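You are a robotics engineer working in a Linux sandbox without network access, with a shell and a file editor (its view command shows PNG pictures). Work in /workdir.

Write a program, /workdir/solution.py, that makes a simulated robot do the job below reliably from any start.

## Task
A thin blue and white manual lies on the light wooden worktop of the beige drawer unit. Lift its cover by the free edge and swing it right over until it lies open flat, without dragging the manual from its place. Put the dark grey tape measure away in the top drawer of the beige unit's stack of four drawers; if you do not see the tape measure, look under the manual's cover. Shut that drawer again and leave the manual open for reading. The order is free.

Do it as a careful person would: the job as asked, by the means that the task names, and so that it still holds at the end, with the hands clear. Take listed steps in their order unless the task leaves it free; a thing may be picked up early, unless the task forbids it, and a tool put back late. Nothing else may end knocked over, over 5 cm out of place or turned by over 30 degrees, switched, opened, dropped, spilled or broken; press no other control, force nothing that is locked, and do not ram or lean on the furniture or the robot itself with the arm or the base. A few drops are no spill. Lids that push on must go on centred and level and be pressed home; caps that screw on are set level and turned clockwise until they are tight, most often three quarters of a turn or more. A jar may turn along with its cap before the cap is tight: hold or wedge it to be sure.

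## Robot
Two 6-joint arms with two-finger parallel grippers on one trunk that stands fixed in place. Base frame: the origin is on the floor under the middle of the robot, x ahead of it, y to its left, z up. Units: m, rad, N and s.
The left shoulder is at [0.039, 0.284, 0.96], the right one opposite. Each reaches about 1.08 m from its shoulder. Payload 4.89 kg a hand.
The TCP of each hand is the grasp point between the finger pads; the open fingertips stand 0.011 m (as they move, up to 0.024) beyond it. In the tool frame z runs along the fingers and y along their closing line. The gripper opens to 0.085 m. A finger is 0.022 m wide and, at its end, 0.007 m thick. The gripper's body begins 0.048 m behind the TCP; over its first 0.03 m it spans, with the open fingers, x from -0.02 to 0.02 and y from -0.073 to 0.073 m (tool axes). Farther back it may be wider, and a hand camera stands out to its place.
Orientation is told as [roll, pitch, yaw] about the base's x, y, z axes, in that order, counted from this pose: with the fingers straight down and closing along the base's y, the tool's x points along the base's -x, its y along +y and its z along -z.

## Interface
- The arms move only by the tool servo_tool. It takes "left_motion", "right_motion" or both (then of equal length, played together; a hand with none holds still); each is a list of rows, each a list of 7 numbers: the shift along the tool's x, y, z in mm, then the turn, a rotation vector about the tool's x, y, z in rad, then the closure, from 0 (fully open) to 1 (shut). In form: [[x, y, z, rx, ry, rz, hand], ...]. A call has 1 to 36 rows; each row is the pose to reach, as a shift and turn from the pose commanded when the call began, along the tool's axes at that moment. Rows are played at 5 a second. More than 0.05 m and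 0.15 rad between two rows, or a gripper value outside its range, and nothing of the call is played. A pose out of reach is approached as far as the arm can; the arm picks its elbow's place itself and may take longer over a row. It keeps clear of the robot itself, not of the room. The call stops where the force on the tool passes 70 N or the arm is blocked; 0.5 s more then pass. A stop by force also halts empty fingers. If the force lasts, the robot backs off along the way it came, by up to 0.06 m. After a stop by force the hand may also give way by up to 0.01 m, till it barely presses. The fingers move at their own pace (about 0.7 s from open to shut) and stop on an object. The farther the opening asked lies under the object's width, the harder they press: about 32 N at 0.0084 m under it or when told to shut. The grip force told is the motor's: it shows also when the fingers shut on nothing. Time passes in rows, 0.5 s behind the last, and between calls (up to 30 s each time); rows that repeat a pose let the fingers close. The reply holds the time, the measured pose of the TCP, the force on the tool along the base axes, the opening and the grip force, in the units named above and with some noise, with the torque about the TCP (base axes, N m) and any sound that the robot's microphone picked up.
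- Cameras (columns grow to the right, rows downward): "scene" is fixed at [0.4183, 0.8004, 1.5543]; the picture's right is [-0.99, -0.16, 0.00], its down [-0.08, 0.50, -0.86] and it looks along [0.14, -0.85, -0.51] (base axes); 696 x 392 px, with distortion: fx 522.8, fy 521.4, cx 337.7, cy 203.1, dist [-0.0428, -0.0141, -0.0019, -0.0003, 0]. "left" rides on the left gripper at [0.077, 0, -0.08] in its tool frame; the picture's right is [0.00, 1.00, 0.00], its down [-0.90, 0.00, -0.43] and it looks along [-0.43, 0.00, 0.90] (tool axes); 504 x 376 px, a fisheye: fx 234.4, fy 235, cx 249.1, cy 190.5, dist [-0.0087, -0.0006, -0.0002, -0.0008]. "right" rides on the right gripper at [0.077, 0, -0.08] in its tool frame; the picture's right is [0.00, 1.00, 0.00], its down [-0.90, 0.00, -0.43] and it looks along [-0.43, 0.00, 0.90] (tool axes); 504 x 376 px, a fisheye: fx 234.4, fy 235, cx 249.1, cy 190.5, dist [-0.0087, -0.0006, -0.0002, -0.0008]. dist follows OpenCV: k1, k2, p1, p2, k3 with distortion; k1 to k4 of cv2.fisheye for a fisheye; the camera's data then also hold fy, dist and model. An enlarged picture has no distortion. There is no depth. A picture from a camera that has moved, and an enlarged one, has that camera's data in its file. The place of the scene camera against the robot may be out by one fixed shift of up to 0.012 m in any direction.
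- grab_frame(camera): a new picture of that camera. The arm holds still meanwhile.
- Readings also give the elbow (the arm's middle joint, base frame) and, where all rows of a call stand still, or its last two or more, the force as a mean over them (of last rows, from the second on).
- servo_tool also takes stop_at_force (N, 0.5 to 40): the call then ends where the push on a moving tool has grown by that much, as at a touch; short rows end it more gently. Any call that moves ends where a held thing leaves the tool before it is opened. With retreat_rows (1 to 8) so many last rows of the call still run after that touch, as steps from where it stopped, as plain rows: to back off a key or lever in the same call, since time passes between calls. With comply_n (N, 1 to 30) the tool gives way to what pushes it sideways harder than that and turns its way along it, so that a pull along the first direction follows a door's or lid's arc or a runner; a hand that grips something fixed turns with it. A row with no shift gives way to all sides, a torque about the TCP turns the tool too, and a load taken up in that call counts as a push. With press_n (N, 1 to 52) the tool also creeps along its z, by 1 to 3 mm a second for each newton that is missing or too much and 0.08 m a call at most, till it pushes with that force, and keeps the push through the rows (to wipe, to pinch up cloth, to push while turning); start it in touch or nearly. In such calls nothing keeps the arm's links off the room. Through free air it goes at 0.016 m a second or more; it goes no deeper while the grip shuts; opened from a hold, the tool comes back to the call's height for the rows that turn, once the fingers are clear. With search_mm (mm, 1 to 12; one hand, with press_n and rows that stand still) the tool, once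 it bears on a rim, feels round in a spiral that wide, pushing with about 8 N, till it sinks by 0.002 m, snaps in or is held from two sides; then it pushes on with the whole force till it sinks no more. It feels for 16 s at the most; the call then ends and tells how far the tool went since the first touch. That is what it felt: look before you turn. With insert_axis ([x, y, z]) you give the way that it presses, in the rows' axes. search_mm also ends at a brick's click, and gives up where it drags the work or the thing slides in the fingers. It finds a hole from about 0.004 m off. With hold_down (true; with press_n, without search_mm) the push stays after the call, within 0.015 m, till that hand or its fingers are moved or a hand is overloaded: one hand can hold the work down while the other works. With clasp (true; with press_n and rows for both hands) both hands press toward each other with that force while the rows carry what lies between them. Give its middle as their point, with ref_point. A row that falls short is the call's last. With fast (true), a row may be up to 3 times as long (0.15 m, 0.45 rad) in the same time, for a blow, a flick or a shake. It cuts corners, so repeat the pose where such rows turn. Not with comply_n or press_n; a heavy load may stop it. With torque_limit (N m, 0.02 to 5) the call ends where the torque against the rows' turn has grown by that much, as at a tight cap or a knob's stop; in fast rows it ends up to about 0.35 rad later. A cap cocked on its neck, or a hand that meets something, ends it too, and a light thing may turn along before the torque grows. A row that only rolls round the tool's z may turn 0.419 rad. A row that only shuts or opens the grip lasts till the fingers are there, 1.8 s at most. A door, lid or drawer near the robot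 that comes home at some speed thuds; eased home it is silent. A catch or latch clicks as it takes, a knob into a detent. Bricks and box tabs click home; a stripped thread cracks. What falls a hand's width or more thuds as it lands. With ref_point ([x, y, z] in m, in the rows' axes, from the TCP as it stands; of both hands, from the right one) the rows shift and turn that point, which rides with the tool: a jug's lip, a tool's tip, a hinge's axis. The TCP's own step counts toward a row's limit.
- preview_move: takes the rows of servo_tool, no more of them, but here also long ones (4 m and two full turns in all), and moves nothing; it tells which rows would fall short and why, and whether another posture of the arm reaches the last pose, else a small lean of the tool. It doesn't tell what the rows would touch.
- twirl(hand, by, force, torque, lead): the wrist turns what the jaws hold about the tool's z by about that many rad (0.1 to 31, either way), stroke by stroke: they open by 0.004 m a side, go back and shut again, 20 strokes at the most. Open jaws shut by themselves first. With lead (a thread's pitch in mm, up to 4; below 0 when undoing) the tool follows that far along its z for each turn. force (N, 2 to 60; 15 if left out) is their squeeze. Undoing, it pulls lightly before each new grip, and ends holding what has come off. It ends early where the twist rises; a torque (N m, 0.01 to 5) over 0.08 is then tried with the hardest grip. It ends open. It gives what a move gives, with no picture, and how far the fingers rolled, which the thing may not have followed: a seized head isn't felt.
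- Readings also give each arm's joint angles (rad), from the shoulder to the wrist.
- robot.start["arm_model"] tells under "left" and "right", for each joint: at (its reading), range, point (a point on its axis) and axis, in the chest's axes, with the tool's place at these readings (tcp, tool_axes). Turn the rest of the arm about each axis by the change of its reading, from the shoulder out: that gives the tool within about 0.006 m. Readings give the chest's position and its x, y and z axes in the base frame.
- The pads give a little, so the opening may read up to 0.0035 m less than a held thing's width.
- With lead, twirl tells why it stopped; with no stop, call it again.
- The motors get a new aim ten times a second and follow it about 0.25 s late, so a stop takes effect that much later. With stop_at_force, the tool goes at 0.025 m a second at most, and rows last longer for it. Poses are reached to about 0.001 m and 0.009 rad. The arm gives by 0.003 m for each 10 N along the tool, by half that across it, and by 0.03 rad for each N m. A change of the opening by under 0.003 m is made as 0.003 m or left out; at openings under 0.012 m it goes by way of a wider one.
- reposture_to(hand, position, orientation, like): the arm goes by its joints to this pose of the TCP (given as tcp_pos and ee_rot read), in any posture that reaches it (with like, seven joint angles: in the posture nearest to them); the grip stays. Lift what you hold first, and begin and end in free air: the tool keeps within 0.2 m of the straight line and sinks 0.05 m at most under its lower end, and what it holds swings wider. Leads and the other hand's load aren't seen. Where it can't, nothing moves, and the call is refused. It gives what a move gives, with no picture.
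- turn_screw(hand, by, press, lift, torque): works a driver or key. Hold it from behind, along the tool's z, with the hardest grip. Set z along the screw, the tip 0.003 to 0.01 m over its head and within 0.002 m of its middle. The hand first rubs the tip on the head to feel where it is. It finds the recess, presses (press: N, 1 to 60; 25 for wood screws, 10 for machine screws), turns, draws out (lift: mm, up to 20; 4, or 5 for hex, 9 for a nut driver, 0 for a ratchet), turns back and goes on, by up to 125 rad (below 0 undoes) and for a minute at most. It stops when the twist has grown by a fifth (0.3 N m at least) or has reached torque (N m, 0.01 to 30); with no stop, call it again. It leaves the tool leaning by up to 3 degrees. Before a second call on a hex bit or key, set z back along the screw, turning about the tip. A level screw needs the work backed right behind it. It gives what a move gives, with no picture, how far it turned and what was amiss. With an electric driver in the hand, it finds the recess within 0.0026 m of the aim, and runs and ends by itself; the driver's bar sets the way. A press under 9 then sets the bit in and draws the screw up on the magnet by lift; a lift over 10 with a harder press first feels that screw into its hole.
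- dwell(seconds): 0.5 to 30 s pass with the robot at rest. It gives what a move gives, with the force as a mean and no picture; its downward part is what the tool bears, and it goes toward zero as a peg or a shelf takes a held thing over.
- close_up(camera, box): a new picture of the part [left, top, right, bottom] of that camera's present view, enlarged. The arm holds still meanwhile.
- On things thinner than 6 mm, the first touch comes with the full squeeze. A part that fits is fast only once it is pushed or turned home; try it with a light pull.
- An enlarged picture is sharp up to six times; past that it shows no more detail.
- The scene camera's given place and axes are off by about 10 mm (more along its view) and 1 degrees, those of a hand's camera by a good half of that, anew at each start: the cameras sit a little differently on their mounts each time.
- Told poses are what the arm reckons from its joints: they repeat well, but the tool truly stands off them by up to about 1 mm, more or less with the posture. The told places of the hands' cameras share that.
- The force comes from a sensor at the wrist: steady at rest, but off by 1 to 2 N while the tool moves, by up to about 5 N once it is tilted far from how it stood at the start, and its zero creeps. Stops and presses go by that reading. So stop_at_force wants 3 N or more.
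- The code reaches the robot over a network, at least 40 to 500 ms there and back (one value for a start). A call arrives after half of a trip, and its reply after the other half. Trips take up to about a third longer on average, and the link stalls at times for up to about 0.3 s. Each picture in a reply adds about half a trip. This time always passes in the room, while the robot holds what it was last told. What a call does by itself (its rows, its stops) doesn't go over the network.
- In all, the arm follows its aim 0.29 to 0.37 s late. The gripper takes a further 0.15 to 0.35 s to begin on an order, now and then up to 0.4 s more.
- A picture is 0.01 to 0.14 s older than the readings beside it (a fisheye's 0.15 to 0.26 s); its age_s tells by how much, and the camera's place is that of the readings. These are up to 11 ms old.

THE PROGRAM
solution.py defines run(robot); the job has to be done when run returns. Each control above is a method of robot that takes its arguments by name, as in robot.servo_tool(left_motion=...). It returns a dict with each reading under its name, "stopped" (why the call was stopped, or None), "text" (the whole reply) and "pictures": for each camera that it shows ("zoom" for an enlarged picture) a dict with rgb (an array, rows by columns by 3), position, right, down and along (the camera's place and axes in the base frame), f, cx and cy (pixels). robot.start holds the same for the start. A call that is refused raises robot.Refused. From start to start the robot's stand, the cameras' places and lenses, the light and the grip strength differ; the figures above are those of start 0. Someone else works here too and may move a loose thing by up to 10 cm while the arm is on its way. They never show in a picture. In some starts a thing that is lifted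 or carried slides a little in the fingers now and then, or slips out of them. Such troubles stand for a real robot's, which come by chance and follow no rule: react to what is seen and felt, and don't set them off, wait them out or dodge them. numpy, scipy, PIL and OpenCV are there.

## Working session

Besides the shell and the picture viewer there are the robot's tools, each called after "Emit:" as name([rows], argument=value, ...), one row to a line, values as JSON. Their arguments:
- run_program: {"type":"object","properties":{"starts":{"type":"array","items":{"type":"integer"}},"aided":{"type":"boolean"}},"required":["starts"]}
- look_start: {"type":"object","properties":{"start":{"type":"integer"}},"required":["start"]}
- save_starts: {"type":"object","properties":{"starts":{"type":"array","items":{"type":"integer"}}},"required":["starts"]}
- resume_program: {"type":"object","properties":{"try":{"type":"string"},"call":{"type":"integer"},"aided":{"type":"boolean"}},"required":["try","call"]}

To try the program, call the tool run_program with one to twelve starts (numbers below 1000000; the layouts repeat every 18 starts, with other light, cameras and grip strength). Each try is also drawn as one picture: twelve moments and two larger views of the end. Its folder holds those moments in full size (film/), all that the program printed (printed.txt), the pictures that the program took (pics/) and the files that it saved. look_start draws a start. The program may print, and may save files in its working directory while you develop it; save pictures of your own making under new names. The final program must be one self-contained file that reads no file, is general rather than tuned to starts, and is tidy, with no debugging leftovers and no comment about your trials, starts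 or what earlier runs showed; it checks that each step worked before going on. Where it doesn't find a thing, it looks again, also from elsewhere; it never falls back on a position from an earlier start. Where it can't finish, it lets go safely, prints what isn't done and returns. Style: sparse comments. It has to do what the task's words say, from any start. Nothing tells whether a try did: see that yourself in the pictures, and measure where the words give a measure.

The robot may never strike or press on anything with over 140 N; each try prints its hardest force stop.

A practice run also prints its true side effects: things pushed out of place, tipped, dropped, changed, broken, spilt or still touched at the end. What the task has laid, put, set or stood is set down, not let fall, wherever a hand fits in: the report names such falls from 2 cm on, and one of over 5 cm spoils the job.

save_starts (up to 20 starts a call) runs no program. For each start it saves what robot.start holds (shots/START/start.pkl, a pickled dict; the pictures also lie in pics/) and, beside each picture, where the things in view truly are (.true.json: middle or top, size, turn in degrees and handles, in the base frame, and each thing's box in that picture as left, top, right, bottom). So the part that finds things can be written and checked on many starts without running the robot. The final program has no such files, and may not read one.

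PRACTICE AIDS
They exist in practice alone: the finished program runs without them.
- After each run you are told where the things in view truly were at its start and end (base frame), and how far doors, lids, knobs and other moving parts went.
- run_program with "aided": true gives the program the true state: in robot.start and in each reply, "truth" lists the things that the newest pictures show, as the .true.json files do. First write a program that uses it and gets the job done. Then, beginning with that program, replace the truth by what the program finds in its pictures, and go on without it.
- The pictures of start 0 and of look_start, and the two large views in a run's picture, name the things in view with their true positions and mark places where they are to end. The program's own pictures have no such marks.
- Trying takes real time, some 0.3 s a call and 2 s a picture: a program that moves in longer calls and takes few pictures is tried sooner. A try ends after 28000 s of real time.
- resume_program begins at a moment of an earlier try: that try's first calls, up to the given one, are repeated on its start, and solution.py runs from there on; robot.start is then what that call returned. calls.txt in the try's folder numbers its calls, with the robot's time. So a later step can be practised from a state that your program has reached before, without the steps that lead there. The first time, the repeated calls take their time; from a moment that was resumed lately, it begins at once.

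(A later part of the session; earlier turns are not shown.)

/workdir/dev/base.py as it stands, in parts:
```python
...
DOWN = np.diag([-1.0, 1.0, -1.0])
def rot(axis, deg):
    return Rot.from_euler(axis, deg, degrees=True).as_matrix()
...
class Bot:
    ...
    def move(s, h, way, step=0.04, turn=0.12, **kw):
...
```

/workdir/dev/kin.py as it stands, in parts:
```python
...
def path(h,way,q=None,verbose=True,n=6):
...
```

```bash
cd /workdir/runs/002_start0; ls -R . | head -60; cat printed.txt | cut -c1-300 | head -70; cat calls.txt | cut -c1-200
```

```text
.:
calls.txt
film
film.png
pics
printed.txt
solution.py

./film:
00_0s.png
01_0s.png
02_0s.png
03_5s.png
04_5s.png
05_5s.png
06_5s.png
07_5s.png
08_5s.png
09_9s.png
10_9s.png
11_9s.png

./pics:
000_left.json
000_left.png
000_right.json
000_right.png
000_scene.json
000_scene.png
002_right.json
002_right.png
005_right.json
005_right.png
006_zoom.json
006_zoom.png
008_left.json
008_left.png
009_zoom.json
009_zoom.png
010_zoom.json
010_zoom.png
011_zoom.json
011_zoom.png
right t 3.4 pos [0.5594, -0.1602, 0.8308] aim [ 0.56 -0.16  0.83] F [0.6, -0.8, 1.7] w 0.0852 q [0.38, 0.789, 0.0, 2.325, 4.124, 1.899, 0.199] None
right t 5.1 pos [0.6205, -0.1596, 0.7994] aim [ 0.62 -0.16  0.8 ] F [0.4, -0.3, 1.1] w 0.0852 q [0.325, 0.899, 0.0, 2.166, 4.093, 1.847, 0.162] None
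taken
2.23 times; it has an f, cx and cy of its own
{'position': array([ 0.5136, -0.1611,  0.7726]), 'right': array([-6.4e-03,  1.0e+00,  4.0e-04]), 'down': array([ 0.0746, -0.    ,  0.9972]), 'along': array([ 0.9972,  0.0064, -0.0746]), 'f': 522.2, 'cx': 249.2, 'cy': 293.4, 'age_s': 0.25}
left t 7.9 pos [0.7395, 0.1996, 1.0997] aim [0.74 0.2  1.1 ] F [-0.1, 0.2, -0.4] w 0.0852 q [0.133, 0.417, 0.0, 1.223, 1.81, 1.595, 0.133] None
t: 7.9
left_tcp_pos: [0.7395, 0.1996, 1.0997]
left_ee_rot: [0.002, -0.171, 0.002]
left_force: [-0.1, 0.2, -0.4]
left_moment: [-0.06, -0.01, 0.0]
left_gripper_width: 0.0852
left_gripper_force: 0.1
left_joint angles: [0.133, 0.417, 0.0, 1.223, 1.81, 1.595, 0.133]
left_elbow: [0.2297, 0.39, 1.3492]
right_tcp_pos: [0.6204, -0.1597, 0.7993]
right_ee_rot: [0.0, -1.05, 0.005]
right_force: [-0.1, -0.2, 1.2]
right_moment: [0.02, 0.29, 0.16]
right_gripper_width: 0.0852
right_gripper_force: 0.1
right_joint angles: [0.325, 0.899, 0.0, 2.166, 4.093, 1.847, 0.164]
right_elbow: [0.373, -0.3069, 1.2249]
left joints allow a turn about the tool's z of: [3.142, -2.793]
chest position: [0.0002, -0.0002, 0.9599]
chest axes: [[1.0, -0.0001, 0.0], [0.0001, 1.0, 0.0], [0.0, 0.0, 1.0]] dict_keys([])
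    {'name': 'manual cover', 'centre': [0.88, 0.139, 0.924], 'handles': [[0.88, 0.199, 0.963]], 'moves': 'turns', 'axis': [1.0, 0.0, 0.0], 'pivot': [0.88, 0.076, 0.884], 'now': 32.7, 'shut_open': [0.0, 178.0]}
    {'name': 'beige unit top drawer', 'centre': [0.902, -0.161, 0.742], 'handles': [[0.691, -0.16, 0.787]], 'moves': 'slides', 'axis': [-1.0, 0.0, 0.0], 'now': 0.0, 'shut_open': [0.0, 0.4]}
    {'name': 'tape measure', 'centre': [0.888, 0.155, 0.899], 'size': [0.085, 0.06, 0.03], 'yaw': 0.0, 'tilt': 0, 'foot_top_z': [0.884, 0.914]}
    {'name': 'manual', 'centre': [0.88, 0.15, 0.882], 'size': [0.148, 0.21, 0.004], 'yaw': 90.0, 'tilt': 0, 'foot_top_z': [0.88, 0.884]}
    {'name': 'beige unit second drawer', 'centre': [0.904, -0.161, 0.606], 'handles': [[0.691, -0.16, 0.645]], 'moves': 'slides', 'axis': [-1.0, 0.0, 0.0], 'now': 0.0, 'shut_open': [0.0, 0.4]}
    {'name': 'wooden block', 'centre': [1.0, -0.25, 0.91], 'size': [0.14, 0.036, 0.06], 'yaw': -85.0, 'tilt': 0, 'foot_top_z': [0.88, 0.94]}
    {'name': 'box', 'centre': [0.952, -0.285, 0.601], 'size': [0.11, 0.07, 0.04], 'yaw': -94.0, 'tilt': 0, 'foot_top_z': [0.581, 0.621]}
    {'name': 'screwdriver', 'centre': [0.963, -0.407, 0.893], 'size': [0.153, 0.026, 0.026], 'yaw': -86.0, 'tilt': 0, 'foot_top_z': [0.88, 0.906]}
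    {'name': 'box', 'centre': [1.1, 0.04, 0.96], 'size': [0.1, 0.05, 0.16], 'yaw': -90.0, 'tilt': 0, 'foot_top_z': [0.88, 1.04]}
    {'name': 'beige unit third drawer', 'centre': [0.904, -0.161, 0.474], 'handles': [[0.691, -0.16, 0.513]], 'moves': 'slides', 'axis': [-1.0, 0.0, 0.0], 'now': 0.0, 'shut_open': [0.0, 0.4]}
    {'name': 'beige unit wide drawer', 'centre': [0.901, 0.391, 0.741], 'handles': [[0.691, 0.39, 0.79]], 'moves': 'slides', 'axis': [-1.0, 0.0, 0.0], 'now': 0.0, 'shut_open': [0.0, 0.4]}
    {'name': 'trainer', 'centre': [0.861, 0.571, 0.931], 'size': [0.273, 0.092, 0.102], 'yaw': -110.0, 'tilt': 0, 'foot_top_z': [0.88, 0.982]}
1 3.4 s servo_tool
2 3.6 s grab_frame
3 5.1 s servo_tool
4 5.3 s grab_frame
5 5.7 s close_up
6 7.9 s servo_tool
7 8.1 s grab_frame
8 8.5 s close_up
9 8.8 s close_up
10 9.1 s close_up
```

```bash
cd /workdir; cat > dev/mont.py <<'EOF'
import sys
from PIL import Image, ImageDraw
out=sys.argv[1]; cols=int(sys.argv[2]); fs=sys.argv[3:]
ims=[Image.open(f).convert('RGB') for f in fs]
w=max(i.width for i in ims); h=max(i.height for i in ims)
W=Image.new('RGB',(w*cols,h*((len(ims)+cols-1)//cols)))
for k,(i,f) in enumerate(zip(ims,fs)):
    W.paste(i,(k%cols*w,k//cols*h)); ImageDraw.Draw(W).text((k%cols*w+3,k//cols*h+3),'/'.join(f.split('/')[-3:]),fill='red')
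W.save(out)
EOF
P=runs/002_start0/pics; python3 dev/mont.py view/m.png 3 $P/002_right.png $P/005_right.png $P/006_zoom.png $P/008_left.png $P/009_zoom.png $P/010_zoom.png $P/011_zoom.png
```

```text
(no output)
```

View /workdir/view/m.png

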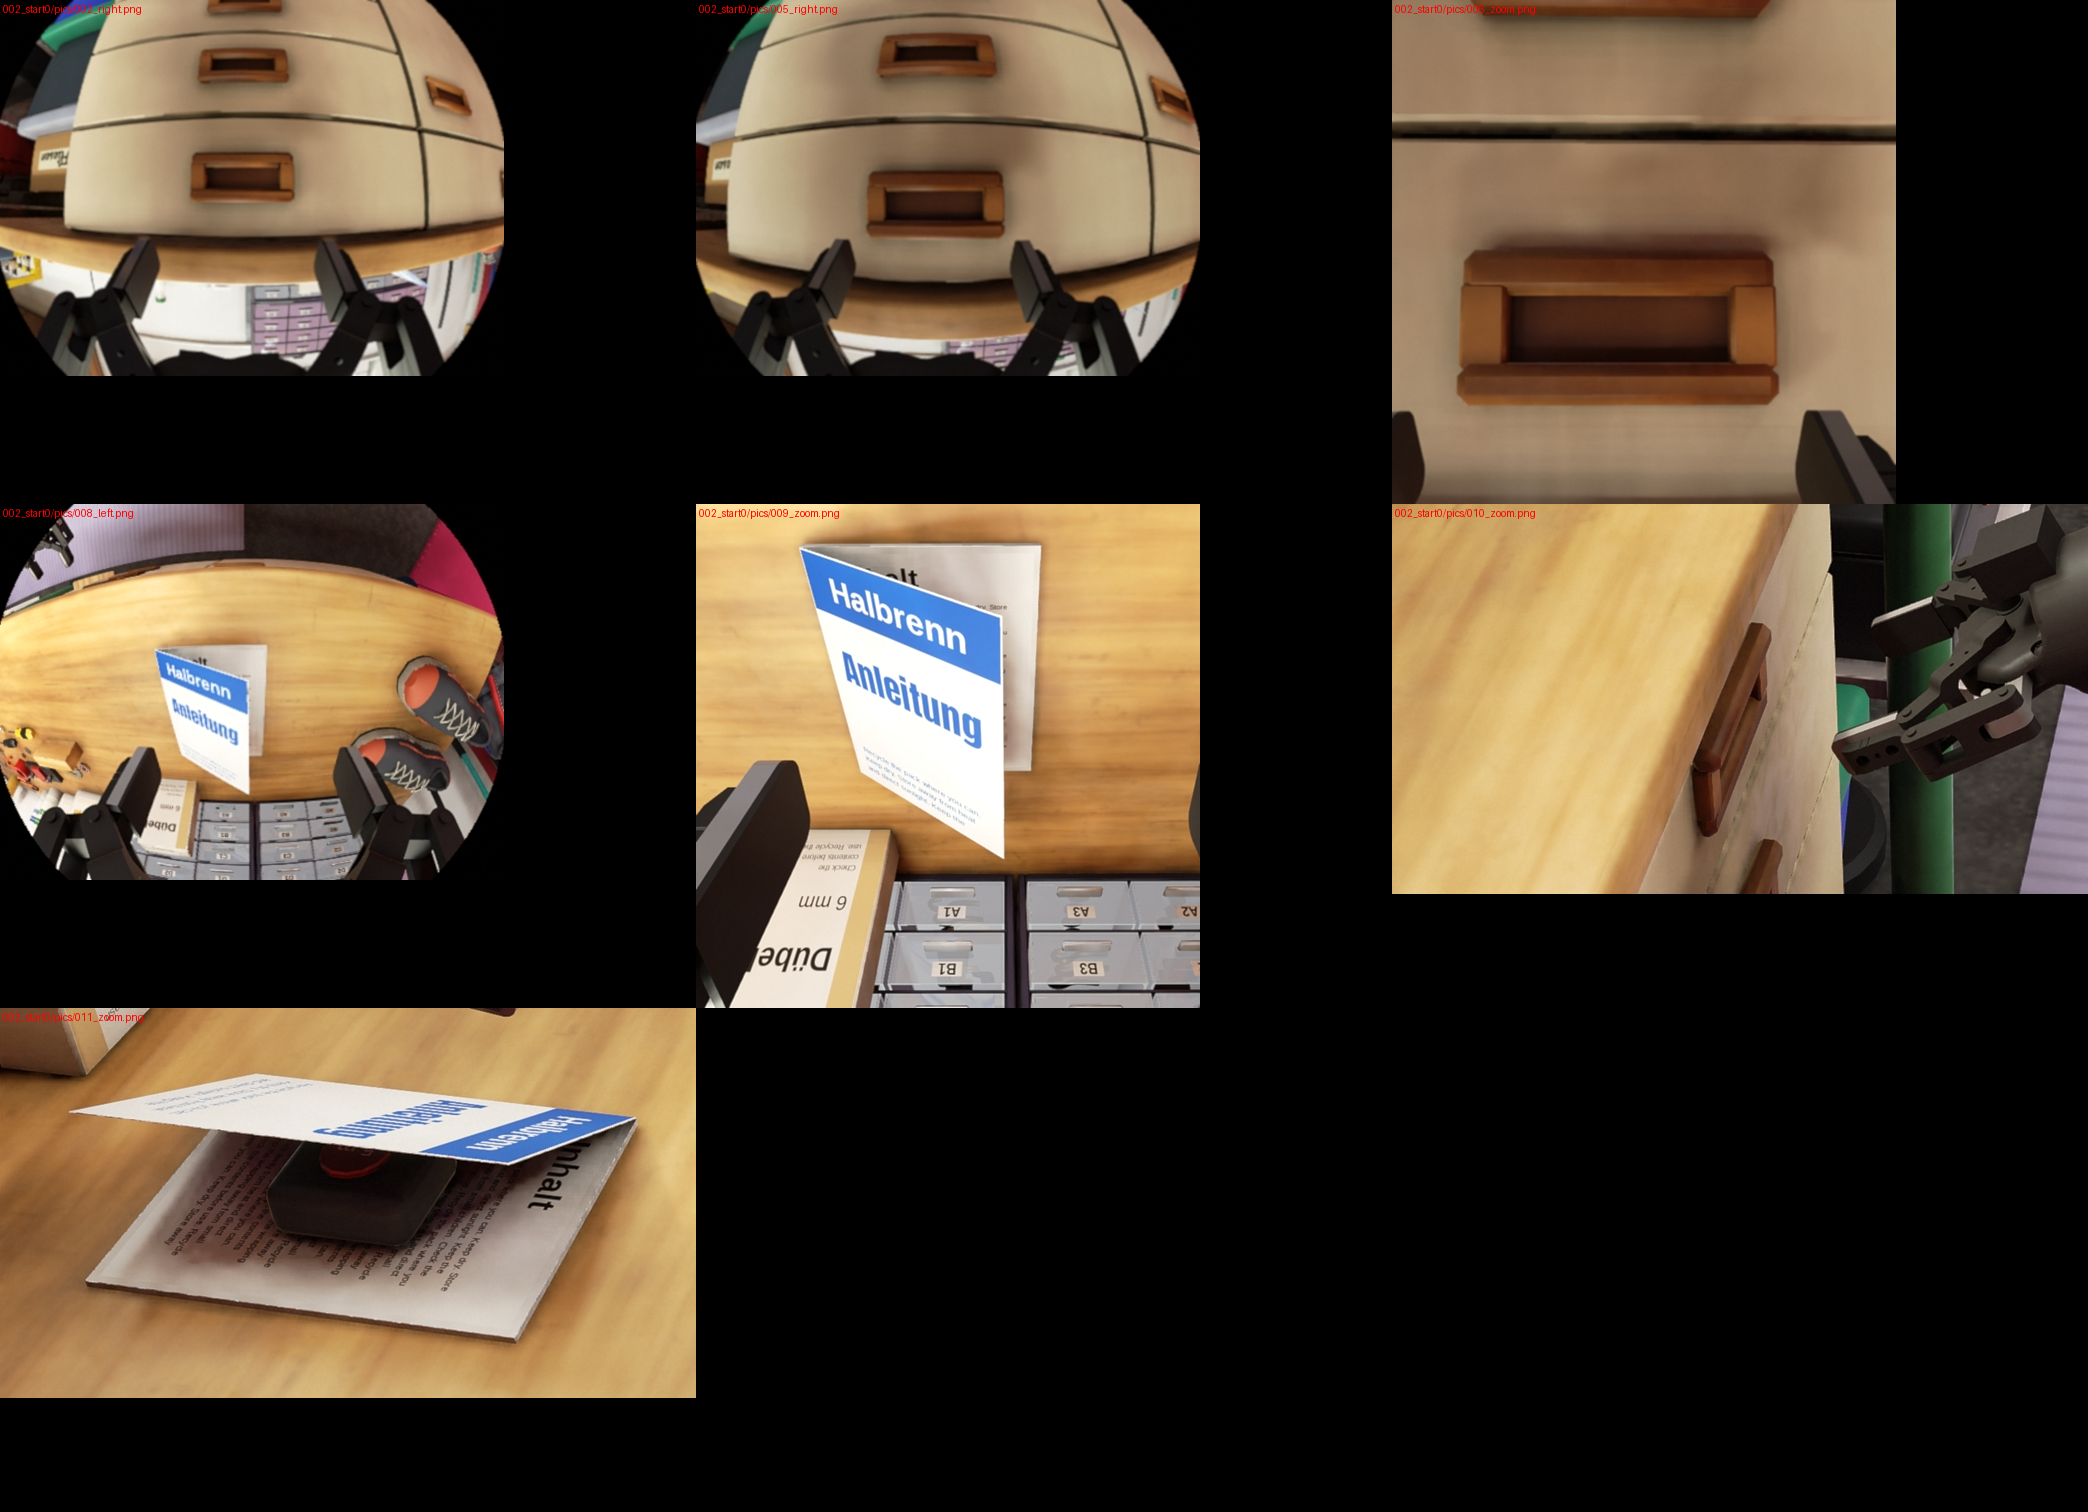

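```bash
cd /workdir/dev; cat > t1.py <<'EOF'
from base import *; from kin import *
np.set_printoptions(suppress=True,linewidth=200)
def plan(px,py,pitch,back,a1=120,endroll=30):
    H=np.array([px-back,py,.884]); way=[]
    r=lambda a: np.array([0,np.cos(np.radians(a)),np.sin(np.radians(a))])
    for a in (33,60,90,105,a1):
        way.append((H+.14*r(a),rot('x',a-90)@rot('y',-pitch)@DOWN))
    R=rot('x',endroll)@rot('y',-pitch)@DOWN
    for a in (a1,140,160,175):
        way.append((H+.148*r(a)+R[:,1]*.0425,R))
    return way
for px,py in ((.88,.076),(.93,.126),(.93,.076)):
  for pitch in (20,30,40):
    for back in (0,.04,.08):
        q,w=path('left',[([.7,.3,1.1],DOWN)]+plan(px,py,pitch,back),verbose=False,n=3)
        print(px,py,pitch,back,round(w,4),q.round(2))
path('left',[([.7,.3,1.1],DOWN)]+plan(.93,.076,30,.06))
EOF
python3 t1.py
```

```text
0.88 0.076 20 0 0.0152 [0.51 1.38 0.03 1.53 2.18 0.37]
0.88 0.076 20 0.04 0.0 [0.53 1.21 0.36 1.64 2.19 0.42]
0.88 0.076 20 0.08 0.0 [0.56 1.06 0.66 1.77 2.19 0.45]
0.88 0.076 30 0 0.0 [0.52 1.22 0.44 1.94 2.25 0.28]
0.88 0.076 30 0.04 0.0 [0.55 1.08 0.71 2.05 2.25 0.31]
0.88 0.076 30 0.08 0.0 [0.57 0.98 0.9  2.12 2.26 0.34]
0.88 0.076 40 0 0.0 [0.53 1.14 0.71 2.35 2.29 0.15]
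0.88 0.076 40 0.04 0.0 [0.56 1.04 0.91 2.42 2.3  0.18]
0.88 0.076 40 0.08 0.0 [0.58 0.95 1.07 2.48 2.31 0.21]
0.93 0.126 20 0 0.0242 [0.44 1.39 0.03 1.62 2.17 0.27]
0.93 0.126 20 0.04 0.0 [0.46 1.3  0.2  1.62 2.18 0.33]
0.93 0.126 20 0.08 0.0 [0.48 1.1  0.6  1.8  2.18 0.35]
0.93 0.126 30 0 0.0 [0.45 1.3  0.29 1.93 2.22 0.19]
0.93 0.126 30 0.04 0.0 [0.47 1.12 0.64 2.09 2.23 0.21]
0.93 0.126 30 0.08 0.0 [0.49 1.01 0.86 2.18 2.24 0.24]
0.93 0.126 40 0 0.0 [0.45 1.19 0.62 2.36 2.25 0.06]
0.93 0.126 40 0.04 0.0 [0.47 1.07 0.85 2.46 2.26 0.08]
0.93 0.126 40 0.08 0.0 [0.5  0.98 1.03 2.53 2.27 0.11]
0.93 0.076 20 0 0.0457 [0.48 1.4  0.03 1.65 2.17 0.29]
0.93 0.076 20 0.04 0.0211 [0.5  1.38 0.03 1.56 2.18 0.35]
0.93 0.076 20 0.08 0.0 [0.53 1.27 0.24 1.58 2.19 0.41]
0.93 0.076 30 0 0.0167 [0.49 1.43 0.03 1.8  2.23 0.22]
0.93 0.076 30 0.04 0.0 [0.52 1.27 0.34 1.9  2.24 0.28]
0.93 0.076 30 0.08 0.0 [0.54 1.11 0.66 2.03 2.25 0.3 ]
0.93 0.076 40 0 0.0 [0.5  1.33 0.33 2.17 2.27 0.12]
0.93 0.076 40 0.04 0.0 [0.53 1.17 0.65 2.32 2.28 0.14]
0.93 0.076 40 0.08 0.0 [0.55 1.06 0.86 2.41 2.3  0.17]
[0.7 0.3 1.1] err 0.0000 q [-0.02  0.35  1.27  1.61  1.57 -0.02] dq 0.07 elbow [0.21 0.42 1.36] w1 [0.6  0.42 1.34] w2 [0.6  0.3  1.34] w3 [0.7  0.3  1.24]
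[0.87  0.193 0.96 ] err 0.0000 q [-0.12  0.79  1.48  2.98  0.67  0.52] dq 0.32 elbow [0.36 0.45 1.26] w1 [0.66 0.49 1.01] w2 [0.67 0.36 1.01] w3 [0.8  0.3  1.03]
[0.87  0.146 1.005] err 0.0000 q [0.05 0.66 1.35 2.62 1.15 0.33] dq 0.08 elbow [0.32 0.4  1.3 ] w1 [0.67 0.38 1.13] w2 [0.67 0.25 1.13] w3 [0.8  0.21 1.11]
[0.87  0.076 1.024] err 0.0000 q [0.29 0.75 1.05 2.3  1.71 0.25] dq 0.09 elbow [0.33 0.33 1.27] w1 [0.7  0.22 1.19] w2 [0.67 0.1  1.19] w3 [0.8  0.08 1.15]
[0.87  0.04  1.019] err 0.0000 q [0.4  0.87 0.84 2.13 1.98 0.24] dq 0.05 elbow [0.36 0.29 1.24] w1 [0.71 0.14 1.18] w2 [0.66 0.02 1.18] w3 [0.8  0.01 1.14]
[0.87  0.006 1.005] err 0.0000 q [0.49 1.03 0.59 1.93 2.24 0.24] dq 0.05 elbow [0.38 0.24 1.18] w1 [0.72 0.06 1.16] w2 [ 0.66 -0.05  1.16] w3 [ 0.8  -0.06  1.11]
[0.87  0.039 1.033] err 0.0000 q [0.45 0.95 0.68 1.96 2.23 0.2 ] dq 0.02 elbow [0.37 0.26 1.21] w1 [0.72 0.09 1.18] w2 [ 0.66 -0.02  1.18] w3 [ 0.8  -0.02  1.14]
[ 0.87  -0.001  1.   ] err 0.0000 q [0.5  1.05 0.57 1.92 2.24 0.25] dq 0.02 elbow [0.38 0.24 1.17] w1 [0.73 0.05 1.15] w2 [ 0.67 -0.06  1.15] w3 [ 0.8  -0.06  1.11]
[ 0.87  -0.026  0.956] err 0.0000 q [0.52 1.13 0.51 1.93 2.25 0.28] dq 0.01 elbow [0.39 0.22 1.14] w1 [0.73 0.03 1.11] w2 [ 0.67 -0.08  1.11] w3 [ 0.8  -0.09  1.06]
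[ 0.87  -0.035  0.918] err 0.0000 q [0.53 1.18 0.52 1.98 2.25 0.29] dq 0.01 elbow [0.39 0.22 1.12] w1 [0.73 0.02 1.07] w2 [ 0.67 -0.09  1.07] w3 [ 0.8  -0.1   1.02]
```

```bash
cd /workdir; cat dev/base.py > solution.py; cat >> solution.py <<'EOF'
def get(b, name):
    return next(t for t in b.last['truth'] if t['name'] == name)
def show(b, cam='scene'):
    r = b.robot.grab_frame(camera=cam)
    for t in r['truth']:
        if t['name'] in ('manual cover', 'manual', 'tape measure'): print('    ', t['name'], t['centre'], t.get('pivot'), t.get('now'), t.get('yaw'), t.get('tilt'))
def run(robot):
    b = Bot(robot)
    c = get(b, 'manual cover')
    H = np.array(c['pivot']) - [0.05, 0, 0]; a0 = c['now']
    r = lambda a: np.array([0, np.cos(np.radians(a)), np.sin(np.radians(a))])
    R = lambda a: rot('x', a - 90) @ rot('y', -30) @ DOWN
    b.move('left', [(H + .2 * r(a0) + [-.08, 0, .08], R(a0), 0.5)])
    show(b, 'left')
    b.move('left', [(H + .2 * r(a0) + [-.03, 0, 0], R(a0), 0.5), (H + .146 * r(a0), R(a0), .5)], step=.015)
    show(b, 'left'); show(b)
    b.move('left', [(H + .146 * r(a0), R(a0), g) for g in (.6, .7, .8, .9, 1, 1, 1)])
    show(b, 'left'); show(b)
    b.move('left', [(H + .146 * r(a), R(a), 1) for a in np.linspace(a0, 75, 10)])
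    show(b)
    b.move('left', [(H + .146 * r(a), R(a), 1) for a in np.linspace(75, 120, 10)])
    show(b); show(b, 'left')
    b.move('left', [(H + .146 * r(120), R(120), g) for g in (.9, .8, .7, .7, .7)])
    show(b); show(b, 'left')
    Q = R(120)
    b.move('left', [(H + .14 * r(120) + Q[:, 1] * .0425 * (1 - g), Q, g) for g in np.linspace(.7, 0, 8)])
    show(b); show(b, 'left')
    for a1, a2 in ((120, 140), (140, 160), (160, 170)):
        b.move('left', [(H + .143 * r(a) + Q[:, 1] * .0425, Q, 0) for a in np.linspace(a1, a2, 6)])
        show(b); show(b, 'left')
    p = H + .143 * r(170) + Q[:, 1] * .0425
    b.move('left', [(p + [0, -.025, 0], Q, 0)], step=.005)
    show(b); show(b, 'left')
    b.move('left', [(p + [-.03, -.025, 0.1], Q, 0), ([.8, .17, 1.08], rot('y', -10) @ DOWN)])
    show(b); show(b, 'left')
EOF
```

```text
(no output)
```

Emit:
run_program(starts=[0], aided=true)

```text
start 0: the program ran to its end; ended at 39 s after 34 calls; force stops 0; side effects: none; picture: runs/003_start0/film.png
truly, at the start (base frame, m): manual cover middle [0.88, 0.139, 0.924], turned to 32.7 degrees (shut 0.0, open 178.0); beige unit top drawer middle [0.902, -0.161, 0.742], slid to 0.0 (shut 0.0, open 0.4); tape measure middle [0.888, 0.155, 0.899], turned 0.0 degrees
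truly, at the end (base frame, m): manual cover middle [0.881, 0.002, 0.888], turned to 178.0 degrees (shut 0.0, open 178.0); beige unit top drawer middle [0.902, -0.161, 0.742], slid to 0.0 (shut 0.0, open 0.4); tape measure middle [0.888, 0.154, 0.899], turned 0.0 degrees; manual middle [0.88, 0.149, 0.882], turned 90.0 degrees; box middle [1.1, 0.04, 0.96], turned -90.0 degrees; beige unit wide drawer middle [0.901, 0.391, 0.741], slid to 0.0 (shut 0.0, open 0.4); wire connector middle [1.214, 0.147, 0.949], turned -94.0 degrees; lower right rack top row first drawer middle [1.236, 0.146, 1.056], slid to 0.0 (shut 0.0, open 0.122); upper right rack bottom row first drawer middle [1.236, 0.146, 1.125], slid to -0.0 (shut 0.0, open 0.122); lower right rack third row first drawer middle [1.236, 0.146, 1.005], slid to -0.0 (shut 0.0, open 0.122); trainer middle [0.861, 0.571, 0.931], turned -110.0 degrees; upper right rack second row first drawer middle [1.236, 0.146, 1.176], slid to 0.0 (shut 0.0, open 0.122)
truly, parts that move: manual cover turns from 0 (shut) to 178 (open) degrees: 32.7 at the start, 32.7 to 178 on the way, 178 at the end; beige unit top drawer slides from 0 (shut) to 400 (open) mm: 0 at the start, 0 to 0 on the way, 0 at the end; beige unit wide drawer slides from 0 (shut) to 400 (open) mm: 0 at the start, 0 to 0 on the way, 0 at the end; lower right rack second row first drawer slides from 0 (shut) to 122 (open) mm: -0 at the start, -0 to -0 on the way, -0 at the end; lower right rack third row first drawer slides from 0 (shut) to 122 (open) mm: -0 at the start, -0 to -0 on the way, -0 at the end; lower right rack bottom row first drawer slides from 0 (shut) to 122 (open) mm: 0 at the start, 0 to 0 on the way, 0 at the end; lower left rack second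 row third drawer slides from 0 (shut) to 122 (open) mm: 0 at the start, 0 to 0 on the way, 0 at the end; lower left rack third row third drawer slides from 0 (shut) to 122 (open) mm: -0 at the start, -0 to -0 on the way, -0 at the end
 0.6] w 0.0852 q [0.517, 0.925, 0.0, 0.812, 2.019, 2.248, 0.272] None
     manual cover [0.881, 0.02, 0.933] [0.88, 0.075, 0.884] 139.2 None None
     tape measure [0.888, 0.154, 0.899] None None 0.0 0
     manual [0.88, 0.149, 0.882] None None 90.0 0
     manual cover [0.881, 0.02, 0.933] [0.88, 0.075, 0.884] 139.1 None None
     tape measure [0.888, 0.154, 0.899] None None 0.0 0
     manual [0.88, 0.149, 0.882] None None 90.0 0
left t 29.3 pos [0.8298, -0.0215, 0.954] aim [ 0.83   -0.0216  0.9542] F [0.3, 2.1, 0.5] w 0.0852 q [0.541, 0.998, 0.0, 0.78, 2.046, 2.248, 0.302] None
     manual cover [0.881, 0.007, 0.913] [0.88, 0.075, 0.884] 158.1 None None
     tape measure [0.888, 0.154, 0.899] None None 0.0 0
     manual [0.88, 0.149, 0.882] None None 90.0 0
     manual cover [0.881, 0.007, 0.913] [0.88, 0.075, 0.884] 158.1 None None
     tape measure [0.888, 0.154, 0.899] None None 0.0 0
     manual [0.88, 0.149, 0.882] None None 90.0 0
left t 32.1 pos [0.8305, -0.028, 0.9302] aim [ 0.83   -0.028   0.9301] F [0.1, 2.2, 0.6] w 0.0852 q [0.546, 1.031, 0.0, 0.778, 2.072, 2.25, 0.311] None
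     manual cover [0.881, 0.003, 0.901] [0.88, 0.075, 0.884] 167.4 None None
     tape measure [0.888, 0.154, 0.899] None None 0.0 0
     manual [0.88, 0.149, 0.882] None None 90.0 0
     manual cover [0.881, 0.003, 0.901] [0.88, 0.075, 0.884] 167.4 None None
     tape measure [0.888, 0.154, 0.899] None None 0.0 0
     manual [0.88, 0.149, 0.882] None None 90.0 0
left t 34.9 pos [0.8298, -0.053, 0.9302] aim [ 0.83   -0.053   0.9301] F [0.5, 2.6, 0.0] w 0.0852 q [0.572, 1.084, 0.0, 0.67, 1.997, 2.255, 0.342] None
     manual cover [0.881, 0.002, 0.888] [0.88, 0.075, 0.884] 178.0 None None
     tape measure [0.888, 0.154, 0.899] None None 0.0 0
     manual [0.88, 0.149, 0.882] None None 90.0 0
     manual cover [0.881, 0.002, 0.888] [0.88, 0.075, 0.884] 178.0 None None
     tape measure [0.888, 0.154, 0.899] None None 0.0 0
     manual [0.88, 0.149, 0.882] None None 90.0 0
left t 38.2 pos [0.7999, 0.1693, 1.0801] aim [0.8  0.17 1.08] F [-0.4, 0.5, -0.3] w 0.0852 q [0.164, 0.593, 0.0, 1.009, 1.782, 1.602, 0.157] None
     manual cover [0.881, 0.002, 0.888] [0.88, 0.075, 0.884] 178.0 None None
     tape measure [0.888, 0.154, 0.899] None None 0.0 0
     manual [0.88, 0.149, 0.882] None None 90.0 0
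     manual cover [0.881, 0.002, 0.888] [0.88, 0.075, 0.884] 178.0 None None
     tape measure [0.888, 0.154, 0.899] None None 0.0 0
     manual [0.88, 0.149, 0.882] None None 90.0 0
```

```bash
cd /workdir/runs/003_start0; grep -v "tape measure" printed.txt | uniq | cut -c1-200 | head -44; ls pics | grep left.png | tr '\n' ' '; cd /workdir; python3 dev/mont.py view/m.png 4 $(ls runs/003_start0/pics/*left.png | tail -n +2)
```

```text
left t 2.9 pos [0.7498, 0.2438, 1.0722] aim [0.75   0.2443 1.072 ] F [-1.2, -0.5, -1.5] w 0.0428 q [-0.237, 0.361, 0.0, 1.826, 2.766, 0.6, 0.36] None
     manual cover [0.88, 0.139, 0.924] [0.88, 0.076, 0.884] 32.7 None None
     manual [0.88, 0.15, 0.882] None None 90.0 0
left t 6.5 pos [0.8307, 0.1989, 0.9626] aim [0.83   0.1989 0.9629] F [-1.1, -0.9, -1.5] w 0.0428 q [-0.14, 0.712, 0.0, 1.623, 3.044, 0.658, 0.517] None
     manual cover [0.88, 0.139, 0.924] [0.88, 0.076, 0.884] 32.7 None None
     manual [0.88, 0.15, 0.882] None None 90.0 0
     manual cover [0.88, 0.139, 0.924] [0.88, 0.076, 0.884] 32.7 None None
     manual [0.88, 0.15, 0.882] None None 90.0 0
left t 10.7 pos [0.8295, 0.1988, 0.9627] aim [0.83   0.1989 0.9629] F [-1.1, 0.2, -1.0] w 0.002 q [-0.138, 0.71, 0.0, 1.628, 3.046, 0.66, 0.515] None
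     manual cover [0.88, 0.139, 0.924] [0.88, 0.076, 0.884] 32.8 None None
     manual [0.88, 0.15, 0.882] None None 90.0 0
     manual cover [0.88, 0.139, 0.924] [0.88, 0.076, 0.884] 32.8 None None
     manual [0.88, 0.15, 0.882] None None 90.0 0
left t 14.2 pos [0.8301, 0.1147, 1.0258] aim [0.83   0.1138 1.025 ] F [-0.1, 0.4, -1.9] w 0.002 q [0.176, 0.579, 0.0, 1.358, 2.501, 1.438, 0.279] None
     manual cover [0.88, 0.096, 0.956] [0.88, 0.076, 0.885] 75.4 None None
     manual [0.881, 0.15, 0.882] None None 90.0 0
left t 17.5 pos [0.8299, 0.0027, 1.0114] aim [0.83   0.003  1.0104] F [-0.7, 2.8, 1.0] w 0.002 q [0.517, 0.922, 0.0, 0.782, 1.984, 2.243, 0.279] None
     manual cover [0.881, 0.039, 0.949] [0.88, 0.076, 0.884] 120.1 None None
     manual [0.88, 0.15, 0.882] None None 90.0 0
     manual cover [0.881, 0.039, 0.949] [0.88, 0.075, 0.884] 120.1 None None
     manual [0.88, 0.149, 0.882] None None 90.0 0
left t 20.5 pos [0.8304, 0.0024, 1.0092] aim [0.83   0.003  1.0104] F [0.0, 2.5, 0.4] w 0.0257 q [0.515, 0.92, 0.0, 0.791, 1.998, 2.239, 0.269] None
     manual cover [0.881, 0.033, 0.945] [0.88, 0.075, 0.884] 125.2 None None
     manual [0.88, 0.149, 0.882] None None 90.0 0
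     manual cover [0.881, 0.033, 0.945] [0.88, 0.075, 0.884] 125.2 None None
     manual [0.88, 0.149, 0.882] None None 90.0 0
left t 23.7 pos [0.8302, 0.043, 1.0271] aim [0.83   0.0428 1.0265] F [0.5, 1.8, -0.1] w 0.0852 q [0.473, 0.836, 0.0, 0.913, 2.077, 2.232, 0.218] None
     manual cover [0.881, 0.04, 0.949] [0.88, 0.075, 0.884] 119.5 None None
     manual [0.88, 0.149, 0.882] None None 90.0 0
     manual cover [0.881, 0.04, 0.949] [0.88, 0.075, 0.884] 119.5 None None
     manual [0.88, 0.149, 0.882] None None 90.0 0
left t 26.5 pos [0.8293, 0.0033, 0.9973] aim [0.83   0.0033 0.9972] F [0.0, 2.2, 0.6] w 0.0852 q [0.517, 0.925, 0.0, 0.812, 2.019, 2.248, 0.272] None
     manual cover [0.881, 0.02, 0.933] [0.88, 0.075, 0.884] 139.2 None None
     manual [0.88, 0.149, 0.882] None None 90.0 0
     manual cover [0.881, 0.02, 0.933] [0.88, 0.075, 0.884] 139.1 None None
     manual [0.88, 0.149, 0.882] None None 90.0 0
left t 29.3 pos [0.8298, -0.0215, 0.954] aim [ 0.83   -0.0216  0.9542] F [0.3, 2.1, 0.5] w 0.0852 q [0.541, 0.998, 0.0, 0.78, 2.046, 2.248, 0.302] None
     manual cover [0.881, 0.007, 0.913] [0.88, 0.075, 0.884] 158.1 None None
     manual [0.88, 0.149, 0.882] None None 90.0 0
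     manual cover [0.881, 0.007, 0.913] [0.88, 0.075, 0.884] 158.1 None None
     manual [0.88, 0.149, 0.882] None None 90.0 0
left t 32.1 pos [0.8305, -0.028, 0.9302] aim [ 0.83   -0.028   0.9301] F [0.1, 2.2, 0.6] w 0.0852 q [0.546, 1.031, 0.0, 0.778, 2.072, 2.25, 0.311] None
     manual cover [0.881, 0.003, 0.901] [0.88, 0.075, 0.884] 167.4 None None
     manual [0.88, 0.149, 0.882] None None 90.0 0
000_left.png 002_left.png 005_left.png 008_left.png 014_left.png 017_left.png 020_left.png 023_left.png 026_left.png 029_left.png 032_left.png 035_left.png 
```

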